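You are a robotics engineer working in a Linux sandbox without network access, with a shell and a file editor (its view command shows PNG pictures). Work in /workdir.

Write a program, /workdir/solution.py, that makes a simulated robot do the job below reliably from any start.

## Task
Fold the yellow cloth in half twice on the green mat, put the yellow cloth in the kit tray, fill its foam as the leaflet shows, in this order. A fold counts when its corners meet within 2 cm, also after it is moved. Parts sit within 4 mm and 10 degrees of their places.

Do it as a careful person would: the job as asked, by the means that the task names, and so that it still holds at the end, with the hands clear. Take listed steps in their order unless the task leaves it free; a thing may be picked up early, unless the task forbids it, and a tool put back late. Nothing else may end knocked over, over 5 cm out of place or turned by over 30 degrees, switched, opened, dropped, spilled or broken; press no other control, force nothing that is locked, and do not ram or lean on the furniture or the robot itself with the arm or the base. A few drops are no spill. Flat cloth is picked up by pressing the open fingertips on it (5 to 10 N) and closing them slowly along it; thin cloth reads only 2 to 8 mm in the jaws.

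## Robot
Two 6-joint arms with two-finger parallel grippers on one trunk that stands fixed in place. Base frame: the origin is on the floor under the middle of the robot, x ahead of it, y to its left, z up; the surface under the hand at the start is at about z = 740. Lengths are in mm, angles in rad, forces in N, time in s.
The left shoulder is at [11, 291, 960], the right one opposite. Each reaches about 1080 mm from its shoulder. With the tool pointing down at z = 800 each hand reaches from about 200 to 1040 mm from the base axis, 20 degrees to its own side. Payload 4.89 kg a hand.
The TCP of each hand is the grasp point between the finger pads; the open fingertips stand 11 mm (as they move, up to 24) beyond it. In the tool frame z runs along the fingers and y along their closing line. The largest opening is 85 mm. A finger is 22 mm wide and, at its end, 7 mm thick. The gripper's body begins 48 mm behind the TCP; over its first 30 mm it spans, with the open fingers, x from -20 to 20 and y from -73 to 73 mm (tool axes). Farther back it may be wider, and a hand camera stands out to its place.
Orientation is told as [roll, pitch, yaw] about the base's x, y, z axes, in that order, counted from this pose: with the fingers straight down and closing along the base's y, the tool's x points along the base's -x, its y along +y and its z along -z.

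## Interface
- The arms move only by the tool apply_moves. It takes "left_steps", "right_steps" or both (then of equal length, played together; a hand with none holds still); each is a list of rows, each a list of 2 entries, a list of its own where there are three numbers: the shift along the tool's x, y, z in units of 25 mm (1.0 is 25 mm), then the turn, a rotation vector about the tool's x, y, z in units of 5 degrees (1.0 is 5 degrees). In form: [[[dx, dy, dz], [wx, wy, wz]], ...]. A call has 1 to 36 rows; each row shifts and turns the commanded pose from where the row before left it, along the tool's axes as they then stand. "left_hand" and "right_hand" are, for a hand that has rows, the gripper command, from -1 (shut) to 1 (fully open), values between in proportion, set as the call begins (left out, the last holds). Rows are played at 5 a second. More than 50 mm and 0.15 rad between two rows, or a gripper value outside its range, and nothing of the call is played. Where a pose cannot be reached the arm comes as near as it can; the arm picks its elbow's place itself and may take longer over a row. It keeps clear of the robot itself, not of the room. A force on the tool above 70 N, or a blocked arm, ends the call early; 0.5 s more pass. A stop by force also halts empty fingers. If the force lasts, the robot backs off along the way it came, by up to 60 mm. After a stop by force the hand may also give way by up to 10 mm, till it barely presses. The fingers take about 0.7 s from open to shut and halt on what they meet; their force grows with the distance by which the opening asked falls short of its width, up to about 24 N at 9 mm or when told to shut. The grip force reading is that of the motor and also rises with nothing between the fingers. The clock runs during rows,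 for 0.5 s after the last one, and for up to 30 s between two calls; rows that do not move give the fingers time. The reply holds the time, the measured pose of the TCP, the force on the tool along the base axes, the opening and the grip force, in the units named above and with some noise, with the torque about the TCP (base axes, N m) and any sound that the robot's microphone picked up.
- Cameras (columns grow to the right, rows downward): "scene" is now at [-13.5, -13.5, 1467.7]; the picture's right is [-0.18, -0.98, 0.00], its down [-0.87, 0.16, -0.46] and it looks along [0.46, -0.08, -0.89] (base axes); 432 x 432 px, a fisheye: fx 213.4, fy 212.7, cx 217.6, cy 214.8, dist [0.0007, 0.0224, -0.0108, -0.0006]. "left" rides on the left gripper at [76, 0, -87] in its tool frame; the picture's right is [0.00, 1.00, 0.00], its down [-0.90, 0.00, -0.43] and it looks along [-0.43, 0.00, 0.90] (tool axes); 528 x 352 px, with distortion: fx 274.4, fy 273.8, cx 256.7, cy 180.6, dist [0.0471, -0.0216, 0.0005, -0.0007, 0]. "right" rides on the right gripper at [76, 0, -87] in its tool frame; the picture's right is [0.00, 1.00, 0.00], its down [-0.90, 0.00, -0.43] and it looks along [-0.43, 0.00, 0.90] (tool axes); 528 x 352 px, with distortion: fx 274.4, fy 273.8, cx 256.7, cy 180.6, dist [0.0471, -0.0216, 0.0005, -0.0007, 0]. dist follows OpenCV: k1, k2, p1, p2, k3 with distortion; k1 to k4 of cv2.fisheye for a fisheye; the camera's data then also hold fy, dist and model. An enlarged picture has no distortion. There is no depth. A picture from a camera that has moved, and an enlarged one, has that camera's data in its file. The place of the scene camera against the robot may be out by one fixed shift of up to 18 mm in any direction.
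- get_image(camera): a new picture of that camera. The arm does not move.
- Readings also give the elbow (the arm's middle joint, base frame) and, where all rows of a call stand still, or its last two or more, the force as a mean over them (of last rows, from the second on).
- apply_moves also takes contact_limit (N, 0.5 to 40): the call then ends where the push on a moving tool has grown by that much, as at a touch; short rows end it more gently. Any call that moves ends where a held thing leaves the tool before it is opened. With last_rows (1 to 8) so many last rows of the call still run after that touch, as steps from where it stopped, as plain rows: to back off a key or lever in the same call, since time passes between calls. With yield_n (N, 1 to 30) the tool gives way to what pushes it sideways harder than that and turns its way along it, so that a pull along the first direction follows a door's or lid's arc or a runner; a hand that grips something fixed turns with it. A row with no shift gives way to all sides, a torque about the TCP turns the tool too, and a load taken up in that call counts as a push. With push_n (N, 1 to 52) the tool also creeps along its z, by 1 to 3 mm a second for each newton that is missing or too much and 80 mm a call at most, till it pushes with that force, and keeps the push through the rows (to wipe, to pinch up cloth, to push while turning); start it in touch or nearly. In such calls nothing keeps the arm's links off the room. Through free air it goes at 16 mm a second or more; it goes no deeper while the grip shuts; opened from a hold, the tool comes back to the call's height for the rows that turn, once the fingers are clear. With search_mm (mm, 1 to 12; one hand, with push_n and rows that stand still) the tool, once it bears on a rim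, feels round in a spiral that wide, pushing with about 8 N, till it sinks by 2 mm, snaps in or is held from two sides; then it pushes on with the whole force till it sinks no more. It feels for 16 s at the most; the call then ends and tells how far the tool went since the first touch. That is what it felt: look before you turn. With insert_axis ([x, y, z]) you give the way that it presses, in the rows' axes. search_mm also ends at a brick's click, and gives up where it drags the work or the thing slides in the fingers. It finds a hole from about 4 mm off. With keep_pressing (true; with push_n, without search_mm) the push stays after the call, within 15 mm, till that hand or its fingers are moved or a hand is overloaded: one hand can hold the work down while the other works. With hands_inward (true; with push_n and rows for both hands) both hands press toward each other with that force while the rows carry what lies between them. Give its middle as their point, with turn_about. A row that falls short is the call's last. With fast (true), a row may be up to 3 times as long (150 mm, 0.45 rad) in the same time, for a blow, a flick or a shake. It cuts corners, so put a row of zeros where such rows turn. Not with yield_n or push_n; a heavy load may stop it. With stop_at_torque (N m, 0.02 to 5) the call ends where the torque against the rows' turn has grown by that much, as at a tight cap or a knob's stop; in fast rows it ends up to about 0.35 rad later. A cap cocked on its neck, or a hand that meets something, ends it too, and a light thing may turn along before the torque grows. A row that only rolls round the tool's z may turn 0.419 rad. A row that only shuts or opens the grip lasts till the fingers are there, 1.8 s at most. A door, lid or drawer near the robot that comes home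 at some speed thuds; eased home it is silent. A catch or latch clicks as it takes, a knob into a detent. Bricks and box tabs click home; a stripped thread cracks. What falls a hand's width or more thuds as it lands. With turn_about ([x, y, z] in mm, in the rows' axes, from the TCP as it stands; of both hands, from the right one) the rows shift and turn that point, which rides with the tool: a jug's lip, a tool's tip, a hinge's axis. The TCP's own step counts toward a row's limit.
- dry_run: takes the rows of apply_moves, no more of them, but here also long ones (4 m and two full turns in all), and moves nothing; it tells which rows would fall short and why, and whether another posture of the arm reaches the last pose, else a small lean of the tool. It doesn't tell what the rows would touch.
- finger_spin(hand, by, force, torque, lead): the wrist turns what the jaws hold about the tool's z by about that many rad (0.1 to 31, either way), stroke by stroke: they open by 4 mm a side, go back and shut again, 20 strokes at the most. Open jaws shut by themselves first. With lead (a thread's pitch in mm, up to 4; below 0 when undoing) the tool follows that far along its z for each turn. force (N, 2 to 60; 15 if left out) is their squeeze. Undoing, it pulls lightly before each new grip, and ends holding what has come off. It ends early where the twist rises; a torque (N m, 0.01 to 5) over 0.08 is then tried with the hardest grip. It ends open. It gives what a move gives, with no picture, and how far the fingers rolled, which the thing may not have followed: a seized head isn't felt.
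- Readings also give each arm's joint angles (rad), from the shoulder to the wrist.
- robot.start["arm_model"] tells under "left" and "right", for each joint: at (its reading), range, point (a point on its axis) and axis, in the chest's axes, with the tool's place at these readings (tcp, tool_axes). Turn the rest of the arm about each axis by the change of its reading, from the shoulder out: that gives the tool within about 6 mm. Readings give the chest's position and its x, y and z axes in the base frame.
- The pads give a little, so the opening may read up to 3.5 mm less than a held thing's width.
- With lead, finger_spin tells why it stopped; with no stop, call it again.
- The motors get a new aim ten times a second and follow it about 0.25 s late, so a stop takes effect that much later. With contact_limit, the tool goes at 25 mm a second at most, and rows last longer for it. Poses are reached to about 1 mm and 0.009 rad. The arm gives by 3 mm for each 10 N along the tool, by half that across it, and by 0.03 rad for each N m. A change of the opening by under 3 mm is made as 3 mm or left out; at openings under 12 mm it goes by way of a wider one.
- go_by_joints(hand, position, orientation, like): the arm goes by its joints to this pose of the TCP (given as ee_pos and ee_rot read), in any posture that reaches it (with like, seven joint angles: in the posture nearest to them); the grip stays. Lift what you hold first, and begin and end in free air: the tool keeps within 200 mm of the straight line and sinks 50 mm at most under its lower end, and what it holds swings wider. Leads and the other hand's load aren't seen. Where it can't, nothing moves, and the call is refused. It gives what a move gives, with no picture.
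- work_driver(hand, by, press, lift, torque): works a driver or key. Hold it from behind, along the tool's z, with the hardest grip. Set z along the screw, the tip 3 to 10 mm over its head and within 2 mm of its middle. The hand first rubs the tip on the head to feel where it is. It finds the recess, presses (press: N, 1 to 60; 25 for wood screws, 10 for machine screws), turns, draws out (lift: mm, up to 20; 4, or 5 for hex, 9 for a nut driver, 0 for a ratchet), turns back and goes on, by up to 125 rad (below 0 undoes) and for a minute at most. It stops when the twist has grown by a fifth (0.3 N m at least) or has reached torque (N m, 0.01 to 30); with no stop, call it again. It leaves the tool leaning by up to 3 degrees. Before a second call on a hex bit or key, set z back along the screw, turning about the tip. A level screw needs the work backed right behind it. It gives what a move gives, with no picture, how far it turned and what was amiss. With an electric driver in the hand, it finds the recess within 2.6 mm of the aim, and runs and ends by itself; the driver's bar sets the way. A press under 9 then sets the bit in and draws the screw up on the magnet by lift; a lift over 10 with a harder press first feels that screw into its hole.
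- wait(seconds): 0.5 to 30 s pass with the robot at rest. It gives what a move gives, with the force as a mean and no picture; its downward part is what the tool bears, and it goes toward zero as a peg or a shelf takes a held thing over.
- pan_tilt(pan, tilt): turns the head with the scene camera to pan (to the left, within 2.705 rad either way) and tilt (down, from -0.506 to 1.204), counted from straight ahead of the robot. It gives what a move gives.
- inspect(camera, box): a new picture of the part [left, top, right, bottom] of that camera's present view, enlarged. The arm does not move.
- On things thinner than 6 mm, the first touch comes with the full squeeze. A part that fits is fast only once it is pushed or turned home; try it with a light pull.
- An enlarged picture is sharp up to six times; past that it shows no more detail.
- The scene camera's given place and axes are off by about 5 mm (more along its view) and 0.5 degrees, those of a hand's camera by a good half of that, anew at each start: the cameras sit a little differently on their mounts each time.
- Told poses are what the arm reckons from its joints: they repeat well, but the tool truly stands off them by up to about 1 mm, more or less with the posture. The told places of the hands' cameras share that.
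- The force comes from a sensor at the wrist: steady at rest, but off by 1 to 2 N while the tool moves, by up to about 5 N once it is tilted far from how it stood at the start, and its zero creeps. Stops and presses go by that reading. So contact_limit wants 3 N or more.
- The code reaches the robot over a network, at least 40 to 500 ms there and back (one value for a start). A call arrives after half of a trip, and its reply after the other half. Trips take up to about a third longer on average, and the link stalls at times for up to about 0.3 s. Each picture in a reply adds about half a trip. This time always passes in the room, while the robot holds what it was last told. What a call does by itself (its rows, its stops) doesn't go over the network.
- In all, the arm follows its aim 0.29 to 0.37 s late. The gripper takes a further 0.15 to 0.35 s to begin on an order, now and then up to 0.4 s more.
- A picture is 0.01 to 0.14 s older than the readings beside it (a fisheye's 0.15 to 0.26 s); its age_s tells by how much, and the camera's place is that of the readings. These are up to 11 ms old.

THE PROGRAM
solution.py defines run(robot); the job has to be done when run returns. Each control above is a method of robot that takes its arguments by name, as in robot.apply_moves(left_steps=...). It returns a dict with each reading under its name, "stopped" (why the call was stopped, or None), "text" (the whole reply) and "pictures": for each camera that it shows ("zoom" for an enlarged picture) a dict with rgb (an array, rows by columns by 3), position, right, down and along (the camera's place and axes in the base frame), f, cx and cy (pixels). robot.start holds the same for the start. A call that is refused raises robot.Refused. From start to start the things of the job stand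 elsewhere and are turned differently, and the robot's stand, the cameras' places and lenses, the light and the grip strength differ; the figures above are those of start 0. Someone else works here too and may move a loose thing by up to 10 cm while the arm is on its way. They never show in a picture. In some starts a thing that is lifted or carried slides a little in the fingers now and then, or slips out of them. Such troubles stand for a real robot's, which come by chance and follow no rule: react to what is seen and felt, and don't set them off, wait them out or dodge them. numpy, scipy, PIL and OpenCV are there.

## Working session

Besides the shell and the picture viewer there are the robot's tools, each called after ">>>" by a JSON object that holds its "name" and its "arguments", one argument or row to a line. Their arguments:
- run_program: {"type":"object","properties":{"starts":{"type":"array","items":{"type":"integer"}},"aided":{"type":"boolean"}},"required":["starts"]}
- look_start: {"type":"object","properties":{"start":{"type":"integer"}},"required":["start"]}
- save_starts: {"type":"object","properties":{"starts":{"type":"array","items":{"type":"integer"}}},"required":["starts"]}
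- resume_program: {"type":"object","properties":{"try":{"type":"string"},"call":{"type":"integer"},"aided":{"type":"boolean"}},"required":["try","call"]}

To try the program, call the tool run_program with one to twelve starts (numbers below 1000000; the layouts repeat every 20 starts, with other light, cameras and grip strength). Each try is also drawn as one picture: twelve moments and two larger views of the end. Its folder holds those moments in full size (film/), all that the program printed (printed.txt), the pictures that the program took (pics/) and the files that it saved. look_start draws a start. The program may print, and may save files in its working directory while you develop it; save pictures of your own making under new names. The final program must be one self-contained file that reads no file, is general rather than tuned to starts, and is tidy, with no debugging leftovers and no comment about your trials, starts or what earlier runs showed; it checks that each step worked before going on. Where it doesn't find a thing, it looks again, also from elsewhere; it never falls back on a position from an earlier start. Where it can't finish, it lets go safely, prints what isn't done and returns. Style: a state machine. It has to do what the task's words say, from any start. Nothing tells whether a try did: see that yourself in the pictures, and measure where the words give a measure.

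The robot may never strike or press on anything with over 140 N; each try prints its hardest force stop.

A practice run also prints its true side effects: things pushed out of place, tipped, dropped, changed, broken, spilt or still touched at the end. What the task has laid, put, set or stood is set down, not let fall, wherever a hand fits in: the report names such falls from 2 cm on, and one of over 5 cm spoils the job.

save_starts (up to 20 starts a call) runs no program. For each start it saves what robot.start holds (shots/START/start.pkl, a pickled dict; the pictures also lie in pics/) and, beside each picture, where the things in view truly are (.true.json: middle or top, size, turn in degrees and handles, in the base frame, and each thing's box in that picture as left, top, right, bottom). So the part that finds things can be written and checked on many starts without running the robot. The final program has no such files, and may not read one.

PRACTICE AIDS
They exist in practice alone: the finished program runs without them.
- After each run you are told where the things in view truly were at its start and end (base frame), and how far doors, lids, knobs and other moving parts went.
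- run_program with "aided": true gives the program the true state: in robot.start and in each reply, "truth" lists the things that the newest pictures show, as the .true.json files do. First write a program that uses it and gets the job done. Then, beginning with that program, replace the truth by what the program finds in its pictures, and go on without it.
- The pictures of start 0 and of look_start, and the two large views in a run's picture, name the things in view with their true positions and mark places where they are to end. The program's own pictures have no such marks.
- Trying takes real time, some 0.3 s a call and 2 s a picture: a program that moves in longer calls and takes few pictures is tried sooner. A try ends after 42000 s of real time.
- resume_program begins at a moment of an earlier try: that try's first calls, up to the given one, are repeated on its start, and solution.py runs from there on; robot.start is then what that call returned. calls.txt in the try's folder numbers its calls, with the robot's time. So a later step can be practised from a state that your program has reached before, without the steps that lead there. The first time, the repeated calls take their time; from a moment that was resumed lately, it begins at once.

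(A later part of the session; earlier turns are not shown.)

View /workdir/view/m.png

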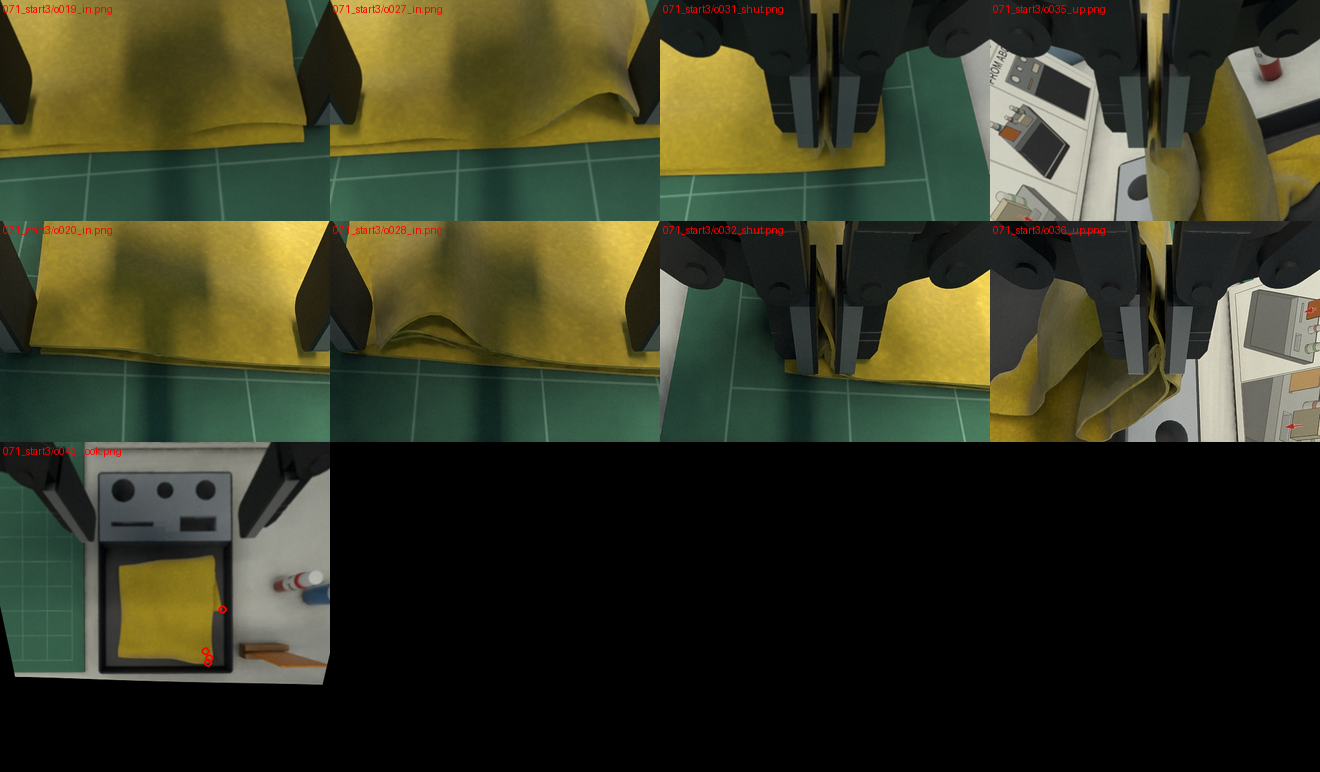

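```bash
cd /workdir && ls && wc -l src/*.py
```

```text
data
dev
pics
runs
shots
solution.py
src
start0
view
  121 src/10_geometry.py
  187 src/20_motion.py
  170 src/30_eyes.py
  283 src/40_cloth.py
  761 total
```

```bash
cd /workdir && cat src/10_geometry.py src/20_motion.py
```

```text
"""Fold the yellow cloth twice, lay it in the kit tray and fill the tray's foam.

Lengths are in mm and angles in degrees. A pose is (tip, axes): the point between
the shut fingertips and the tool's axes, both in the base frame.
"""
from collections import Counter, namedtuple
from contextlib import suppress
from itertools import product

import cv2
import numpy as np
from scipy.optimize import least_squares
from scipy.spatial.transform import Rotation

HANDS = ("left", "right")
SIDE = {"left": 1.0, "right": -1.0}
UP = np.array([0.0, 0.0, 1.0])
TOOL_DOWN = np.diag([-1.0, 1.0, -1.0])
FULL_OPEN = 85.0
TIP = 24.0              # shut fingertips beyond the TCP
ROW_TIME = 0.2
MAX_ROWS = 36
STILL = [[0, 0, 0], [0, 0, 0]]
STIFFNESS = 3.3         # of the arm along the tool, N/mm

TABLE = 740.0
MAT = TABLE + 4
FOAM = TABLE + 30
CLOTH = 300.0           # side of the open cloth
CLEAR = TABLE + 170     # fingertips pass over everything on the table from here up


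class StepFailed(Exception):
    """A step did not work out."""


class HoldLost(StepFailed):
    """What the fingers held has left them."""


# ---------------------------------------------------------------- geometry

def vec(*values):
    return np.array(values, float)


def at(point, z):
    return vec(point[0], point[1], z)


def norm(v):
    return float(np.linalg.norm(v))


def unit(v):
    return np.asarray(v, float) / max(norm(v), 1e-9)


def heading(degrees):
    return vec(np.cos(np.radians(degrees)), np.sin(np.radians(degrees)))


def bearing(v):
    return float(np.degrees(np.arctan2(v[1], v[0])))


def left_of(v):
    return vec(-v[1], v[0])


def wrap(angle, period=360.0):
    return (angle + period / 2) % period - period / 2


def tool(yaw=0.0, pitch=0.0):
    """Tool axes; with no yaw the hand camera is on the robot's side of the fingers."""
    return Rotation.from_euler("yz", [pitch, yaw], degrees=True).as_matrix() @ TOOL_DOWN


def leaned(axes, toward, degrees):
    """Tool axes with the wrist leaned over in a level direction."""
    return Rotation.from_rotvec(at(left_of(unit(toward)), 0) * np.radians(degrees)).as_matrix() @ axes


class Frame:
    """A place on the table with a direction ahead."""

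    def __init__(self, origin, yaw):
        self.origin, self.yaw = np.asarray(origin, float), yaw
        self.ahead, self.left = heading(yaw), heading(yaw + 90)

    def point(self, ahead, left):
        return self.origin + ahead * self.ahead + left * self.left

    def moved(self, ahead, left=0.0, turn=0.0):
        return Frame(self.point(ahead, left), self.yaw + turn)

    def local(self, points):
        return (points - self.origin) @ np.stack([self.ahead, self.left], 1)


def area(outline):
    return cv2.contourArea(outline.astype(np.float32))


def centroid(outline):
    moments = cv2.moments(outline.astype(np.float32))
    return vec(moments["m10"], moments["m01"]) / moments["m00"]


def extreme(outline, direction):
    return outline[np.argmax(outline @ direction)]


def box(outline, yaw=0.0):
    """The smallest rectangle round an outline: its frame, turned nearest to yaw, and its size."""
    centre, _, angle = cv2.minAreaRect(outline.astype(np.float32))
    frame = Frame(centre, yaw + wrap(angle - yaw, 90))
    return frame, np.ptp(frame.local(outline), axis=0)


# ------------------------------------------------------------------ motion

def drawn_back(opening):
    """How far the fingertips stand behind their shut place."""
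    return 13 * (max(opening - 12, 0) / (FULL_OPEN - 12)) ** 2.15


class Body:
    """Where the arms' links are for a pose of the tool."""

    def __init__(self, start):
        model = start["arm_model"]
        self.base = {hand: vec(*model[hand]["point"][0]) + start["chest position"] for hand in HANDS}
        point, axis, tcp = (np.array(model["left"][key]) for key in ("point", "axis", "tcp"))
        self.upper_arm = norm(np.cross(point[3] - point[1], axis[1]))
        self.forearm = norm(point[4] - point[3])
        self.offset = abs((tcp - point[0]) @ axis[1])
        self.wrist = abs((point[6] - point[5]) @ axis[5])
        self.hand = abs((tcp - point[5]) @ axis[6]) + TIP

    def swing(self, hand, tip, axes):
        """The direction in which the arm points."""
        out = (tip - self.hand * axes[:, 2] - self.base[hand])[:2]
        return bearing(out) + SIDE[hand] * np.degrees(np.arcsin(min(1.0, self.offset / norm(out))))

    def joints(self, hand, tip, axes):
        """The three wrist joints from the hand inward, and the elbow."""
        across = at(heading(self.swing(hand, tip, axes) + 90), 0)
        top = tip - self.hand * axes[:, 2]
        middle = top - self.wrist * unit(np.cross(axes[:, 2], across))
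        inner = middle + SIDE[hand] * self.offset * across
        span = inner - self.base[hand]
        along = (self.upper_arm ** 2 - self.forearm ** 2 + span @ span) / (2 * norm(span))
        rise = np.sqrt(max(self.upper_arm ** 2 - along ** 2, 0.0))
        return top, middle, inner, self.base[hand] + along * unit(span) + rise * np.cross(unit(span), across)

    def numbers(self, hand, tip, axes):
        """A pose as x, y, z, the yaw within the wrist's range, and the lean toward x and y."""
        lean = unit(-axes[:2, 2]) * np.degrees(np.arccos(min(1.0, -axes[2, 2])))
        yaw = bearing(-leaned(axes, lean, -norm(lean))[:2, 0])
        swing = self.swing(hand, tip, axes)
        return vec(*tip, swing + wrap(yaw - swing), *lean)

    @staticmethod
    def pose(numbers):
        return numbers[:3], leaned(tool(numbers[3]), numbers[4:], norm(numbers[4:]))

    def reaches(self, hand, tip, axes, margin=10.0):
        span = norm(self.joints(hand, tip, axes)[2] - self.base[hand])
        twist = self.numbers(hand, tip, axes)[3] - self.swing(hand, tip, axes)
        return span < self.upper_arm + self.forearm - 3 - margin and abs(twist) < 175 - margin

    def balls(self, hand, tip, axes):
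        """Rows of x, y, z, radius that cover the arm from the elbow to the fingers."""
        top, middle, inner, elbow = self.joints(hand, tip, axes)
        links = [(tip - 190 * axes[:, 2], top - 20 * axes[:, 2]), (top, middle + 20 * unit(middle - top)),
                 (middle + 20 * unit(middle - inner), inner + 20 * unit(inner - middle)), (inner, elbow)]
        balls = [[*p, 56.0] for a, b in links for p in np.linspace(a, b, int(norm(b - a) / 25) + 2)]
        for x, y, z, radius in ((0, 0, 134, 42), (70, 0, 119, 35), (0, -48, 89, 25), (0, 48, 89, 25), (0, 0, 45, 25)):
            balls.append([*(tip + axes @ vec(x, y, -z)), radius])
        return np.array(balls)

    def gap(self, poses):
        """The least room between the two arms."""
        a, b = (self.balls(hand, *poses[hand]) for hand in HANDS)
        return (np.linalg.norm(a[:, None, :3] - b[None, :, :3], axis=2) - a[:, None, 3] - b[None, :, 3]).min()


class Arms:
    """Moves given in the base frame, played as the robot's rows. A path is a list of {hand: pose}."""

    LEAST_GAP = 8.0
    PARK = {hand: (vec(520, 340 * SIDE[hand] + 50, CLEAR + 60), tool(-40 * SIDE[hand])) for hand in HANDS}

    def __init__(self, robot):
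        self.robot = robot
        self.reading = robot.start
        self.body = Body(robot.start)

    def axes(self, hand):
        return Rotation.from_euler("xyz", self.reading[hand + "_ee_rot"]).as_matrix() @ TOOL_DOWN

    def tip(self, hand):
        return self.reading[hand + "_ee_pos"] + TIP * self.axes(hand)[:, 2]

    def poses(self):
        return {hand: (self.tip(hand), self.axes(hand)) for hand in HANDS}

    def width(self, hand):
        return self.reading[hand + "_width"]

    def squeeze(self, hand):
        return self.reading[hand + "_grasp_force"]

    def force(self, hand):
        return vec(*self.reading[hand + "_contact_force"])

    def trace(self, path, speed=220.0, turn_rate=40.0):
        """Both hands' poses row by row, from where they are along a path, eased in and out."""
        stops = [self.poses()]
        for poses in path:
            stops.append({**stops[-1], **poses})
        numbers = np.array([[self.body.numbers(hand, *stop[hand]) for hand in HANDS] for stop in stops])
        legs = np.diff(numbers, axis=0)
        times = np.maximum(np.linalg.norm(legs[..., :3], axis=2) / speed,
                           np.linalg.norm(legs[..., 3:], axis=2) / turn_rate).max(1) + 1e-4
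        count = 1
        while True:
            pace = np.minimum(1.0, 0.4 * np.minimum(np.arange(count) + 1, count - np.arange(count)))
            if pace.sum() * ROW_TIME >= times.sum():
                break
            count += 1
        marks = np.interp(np.cumsum(pace) / pace.sum() * times.sum(), [0, *np.cumsum(times)], range(len(stops)))
        trace = [stops[0]]
        for mark in marks:
            leg = min(int(mark), len(legs) - 1)
            trace.append(dict(zip(HANDS, map(self.body.pose, numbers[leg] + (mark - leg) * legs[leg]))))
        return trace

    def is_free(self, trace):
        gaps = [self.body.gap(poses) for poses in trace]
        return min(gaps) > min(self.LEAST_GAP, gaps[0] - 3)

    def play(self, rows, opening=None, **options):
        """Play rows. A stop is told if the call asked for one, and fails the step otherwise."""
        grips = {} if opening is None else {hand + "_hand": 2 * opening / FULL_OPEN - 1 for hand in rows}
        for first in range(0, max(map(len, rows.values())), MAX_ROWS):
            steps = {hand + "_steps": rows[hand][first:first + MAX_ROWS] for hand in rows}
            self.reading = self.robot.apply_moves(**steps, **grips, **options)
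            if "out of reach" in self.reading["text"]:
                raise StepFailed("a pose is out of reach")
            if self.reading["stopped"]:
                if "left the tool" in self.reading["stopped"]:
                    raise HoldLost(self.reading["stopped"])
                if not options:
                    raise StepFailed(self.reading["stopped"])
                break
        return self.reading["stopped"]

    @staticmethod
    def row(before, after):
        (tip, axes), (new_tip, new_axes) = before, after
        shift = axes.T @ (new_tip - tip - TIP * (new_axes - axes)[:, 2])
        turn = Rotation.from_matrix(axes.T @ new_axes).as_rotvec(degrees=True)
        return [(shift / 25).tolist(), (turn / 5).tolist()]

    def follow(self, path, speed=220.0, opening=None, **options):
        trace = self.trace(path, speed)
        if not self.is_free(trace):
            raise StepFailed("the arms are in each other's way")
        rows = {hand: [self.row(before[hand], after[hand]) for before, after in zip(trace, trace[1:])]
                for hand in HANDS if any(hand in poses for poses in path)}
        return self.play(rows, opening, **options)

    def step_through(self, path):
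        """Go to near poses one by one, with a halt at each."""
        stops = [self.poses(), *path]
        self.play({hand: [row for before, after in zip(stops, path) for row in (self.row(before[hand], after[hand]), STILL)]
                   for hand in path[0]})

    def shift(self, hands, offset, **options):
        return self.follow([{hand: (self.tip(hand) + offset, self.axes(hand)) for hand in hands}], **options)

    def rest(self, hands, rows, opening=None, **options):
        return self.play({hand: [STILL] * rows for hand in hands}, opening, **options)

    def nudge(self, offsets, opening=None, rests=2, turn=np.eye(3)):
        """Shift and turn each hand a little and wait for steady readings."""
        with suppress(HoldLost):
            self.play({hand: [self.row((tip, axes), (tip + offsets[hand], turn @ axes))] + [STILL] * rests
                       for hand, (tip, axes) in self.poses().items() if hand in offsets}, opening)

    def travel(self, goals, opening=None, height=CLEAR):
        """Up, across and down to the goals, by a wider way where the arms would meet."""
        def raised(poses, aside=0.0):
            return {hand: (at(poses[hand][0] + vec(-aside, SIDE[hand] * aside, 0), max(poses[hand][0][2], height)),
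                           poses[hand][1]) for hand in goals}

        now = self.poses()
        for way in ([], [raised(now, 60), raised(goals, 60)], [self.PARK]):
            path = [raised(now), *way, raised(goals), goals]
            trace = self.trace(path)
            if self.is_free(trace) and all(self.body.reaches(hand, *poses[hand], 0) for poses in trace for hand in goals):
                break
        self.follow(path, opening=opening)
```

```bash
cd /workdir && cat src/30_eyes.py
```

```text
# ----------------------------------------------------------------- cameras

def project(picture, points):
    """Pixels of base-frame points."""
    ray = np.asarray(points, float) - picture["position"]
    depth = ray @ picture["along"]
    ahead = depth > 1
    depth = np.where(ahead, depth, 1.0)
    x, y = ray @ picture["right"] / depth, ray @ picture["down"] / depth
    if picture.get("model") == "fisheye":
        radius = np.hypot(x, y) + 1e-9
        angle = np.arctan(radius)
        gain = angle * np.polyval([*picture["dist"][::-1], 1.0], angle ** 2) / radius
        x, y = x * gain, y * gain
    elif "dist" in picture:
        k1, k2, p1, p2, k3 = picture["dist"]
        r2 = np.minimum(x * x + y * y, 2.0)
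        gain = np.polyval([k3, k2, k1, 1.0], r2)
        x, y = (x * gain + 2 * p1 * x * y + p2 * (r2 + 2 * x * x),
                y * gain + p1 * (r2 + 2 * y * y) + 2 * p2 * x * y)
    column = np.where(ahead, picture["cx"] + picture["f"] * x, -1e4)
    return np.stack([column, picture["cy"] + picture.get("fy", picture["f"]) * y], -1)


def sample(picture, points):
    """The colours that a picture shows at a grid of base-frame points, and which of them it shows at all."""
    pixels = project(picture, points).astype(np.float32)
    height, width = picture["rgb"].shape[:2]
    seen = ((pixels >= 0) & (pixels <= (width - 1, height - 1))).all(-1)
    return cv2.remap(picture["rgb"].astype(np.float32), pixels, None, cv2.INTER_LINEAR), seen


class Plan:
    """A picture redrawn to scale on a level plane: rows run along x, columns along y."""

    def __init__(self, picture, centre, half, z, step=1.0):
        self.step = step
        self.origin = np.asarray(centre[:2], float) - half
        line = np.arange(int(2 * half / step) + 1) * step
        grid = np.broadcast_arrays(self.origin[0] + line[:, None], self.origin[1] + line[None, :], z)
        self.rgb, self.seen = sample(picture, np.stack(grid, -1))

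    def points(self, cells):
        """Base-frame x, y of (column, row) cells."""
        return self.origin + np.asarray(cells, float).reshape(-1, 2)[:, ::-1] * self.step

    def outlines(self, mask, least_area):
        """Outlines of a mask's patches, the largest first."""
        contours, _ = cv2.findContours(mask.astype(np.uint8), cv2.RETR_EXTERNAL, cv2.CHAIN_APPROX_NONE)
        outlines = sorted(map(self.points, contours), key=area, reverse=True)
        return [outline for outline in outlines if area(outline) > least_area]


def channels(rgb, blur=1.0):
    return cv2.split(cv2.GaussianBlur(rgb.astype(np.float32), (0, 0), blur) + 1)


def yellow(rgb):
    r, g, b = channels(rgb)
    return (r > 0.85 * g) & (r < 1.55 * g) & (b < 0.66 * g) & (g > 25)


def mat_green(rgb):
    r, g, b = channels(rgb, 2.0)
    return (g > 1.3 * r) & (g > 1.05 * b) & (g > 25)


class Eyes:
    """Pictures, those of the hand cameras corrected for how each sits on its mount."""

    CAMERA = vec(76, 0, -87 - TIP)      # from the fingertips, in the tool's axes
    SIGHT = unit(vec(-0.26, 0, 0.97))   # the middle of what it sees past the fingers

    def __init__(self, robot, arms):
        self.robot, self.arms = robot, arms
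        self.mount = {hand: np.zeros(6) for hand in HANDS}

    @staticmethod
    def view_axes(picture):
        return np.stack([picture[key] for key in ("right", "down", "along")], 1)

    def corrected(self, picture, mount):
        axes = self.view_axes(picture)
        right, down, along = (axes @ Rotation.from_rotvec(mount[3:], degrees=True).as_matrix()).T
        return dict(picture, position=picture["position"] + axes @ mount[:3], right=right, down=down, along=along)

    def picture(self, hand):
        return self.corrected(self.robot.get_image(camera=hand)["pictures"][hand], self.mount[hand])

    def look(self, hand, point, distance, yaw=0.0):
        """A picture of a point from as nearly above it as the hand reaches, with the other hand away."""
        for lean in range(0, 50, 5):
            axes = leaned(tool(yaw, 15), (self.arms.body.base[hand] - point)[:2], lean)
            tip = point - axes @ (self.CAMERA + distance * self.SIGHT)
            if self.arms.body.reaches(hand, at(tip, max(tip[2], CLEAR)), axes):
                break
        self.arms.travel({**self.arms.PARK, hand: (tip, axes)}, FULL_OPEN)
        self.arms.rest([hand], 1)
        return self.picture(hand)

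    def survey(self, colour, least_area):
        """The middle of the largest patch of a colour on the table, found with the head camera."""
        self.arms.travel(self.arms.PARK)
        for pan, tilt in ((0.0, 0.9), (0.5, 0.8), (-0.5, 0.8)):
            self.robot.pan_tilt(pan=pan, tilt=tilt)
            plan = Plan(self.robot.get_image(camera="scene")["pictures"]["scene"], vec(700, 0), 520, MAT, 2.0)
            for outline in plan.outlines(colour(plan.rgb), least_area):
                return centroid(cv2.convexHull(outline.astype(np.float32)))
        raise StepFailed(f"nothing {colour.__name__.replace('_', ' ')} is in sight")

    def find_mat(self, place):
        for shift in (vec(0, 0), vec(-40, 40), vec(40, -40)):
            plan = Plan(self.look("left", at(place + shift, MAT), 430), place, 360, MAT, 2.0)
            patches = plan.outlines(mat_green(plan.rgb), 3000)
            if patches:
                mat, size = box(np.concatenate(patches))
                if size.min() > 1.2 * CLOTH:
                    return mat
        raise StepFailed("the mat's edges are not in sight")

    def calibrate(self, hand, spot):
        """Find the mount's error that makes the mat's lines agree in pictures from several sides."""
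        self.mount[hand] = np.zeros(6)
        views = []
        for yaw, pitch, height in ((-120, 0, 110), (-60, 20, 210), (0, -10, 110), (60, 10, 130)):
            pose = at(spot, MAT + height), tool(SIDE[hand] * yaw, pitch)
            self.arms.travel({**self.arms.PARK, hand: pose}, 0, MAT + 110 if views else CLEAR)
            self.arms.rest([hand], 1)
            picture = self.picture(hand)
            plan = Plan(picture, spot, 220, MAT, 0.5)
            views.append((picture, plan.points(self.crossings(plan))))

        def on_mat(picture, points, mount):
            new = self.corrected(picture, mount)
            rays = np.insert(points, 2, MAT, 1) - picture["position"]
            rays = rays @ self.view_axes(picture) @ self.view_axes(new).T
            return (new["position"] + rays * (MAT - new["position"][2]) / rays[:, 2:])[:, :2]

        pairs = [(i, j, np.argwhere(np.linalg.norm(views[i][1][:, None] - views[j][1], axis=2) < 22))
                 for i in range(len(views)) for j in range(i)]

        def misfit(mount):
            points = [on_mat(*view, mount) for view in views]
            errors = [points[i][match[:, 0]] - points[j][match[:, 1]] for i, j, match in pairs]
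            return np.concatenate([np.concatenate(errors).ravel(), mount[:3] / 15, mount[3:] / 1.5])

        fit = least_squares(misfit, least_squares(misfit, np.zeros(6), loss="soft_l1").x, loss="cauchy", f_scale=0.3)
        DEV("calibrate", hand, fit.x.round(2).tolist(), len(fit.fun), np.sum(np.abs(fit.fun) < 0.5), np.median(np.abs(fit.fun)).round(3))
        if np.sum(np.abs(fit.fun) < 0.5) < 40:
            raise StepFailed(f"the {hand} camera sees too little of the mat")
        self.mount[hand] = fit.x

    @staticmethod
    def crossings(plan):
        """The cells where the mat's lines cross."""
        grey = np.log(plan.rgb.sum(2) + 10)
        lines = cv2.GaussianBlur(grey, (0, 0), 3)
        xx, xy, yy = (cv2.Sobel(lines, cv2.CV_32F, 2 - order, order) for order in range(3))
        peak = -(xx + yy) / 2 - np.hypot((xx - yy) / 2, xy)
        on_mat = cv2.erode(mat_green(plan.rgb).astype(np.uint8), np.ones((31, 31)), borderValue=0) > 0
        tops = (peak == cv2.dilate(peak, np.ones((81, 81)))) & on_mat
        cells = []
        for row, column in np.argwhere(tops & (peak > 0.4 * np.max(peak[tops], initial=0))):
            near = lines[row - 1:row + 2, column - 1:column + 2]
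            slope = vec(near[1, 2] - near[1, 0], near[2, 1] - near[0, 1]) / 2
            bend = vec(near[1, 2] + near[1, 0], near[2, 1] + near[0, 1]) - 2 * near[1, 1]
            cells.append(vec(column, row) - slope / bend)
        return cells
```

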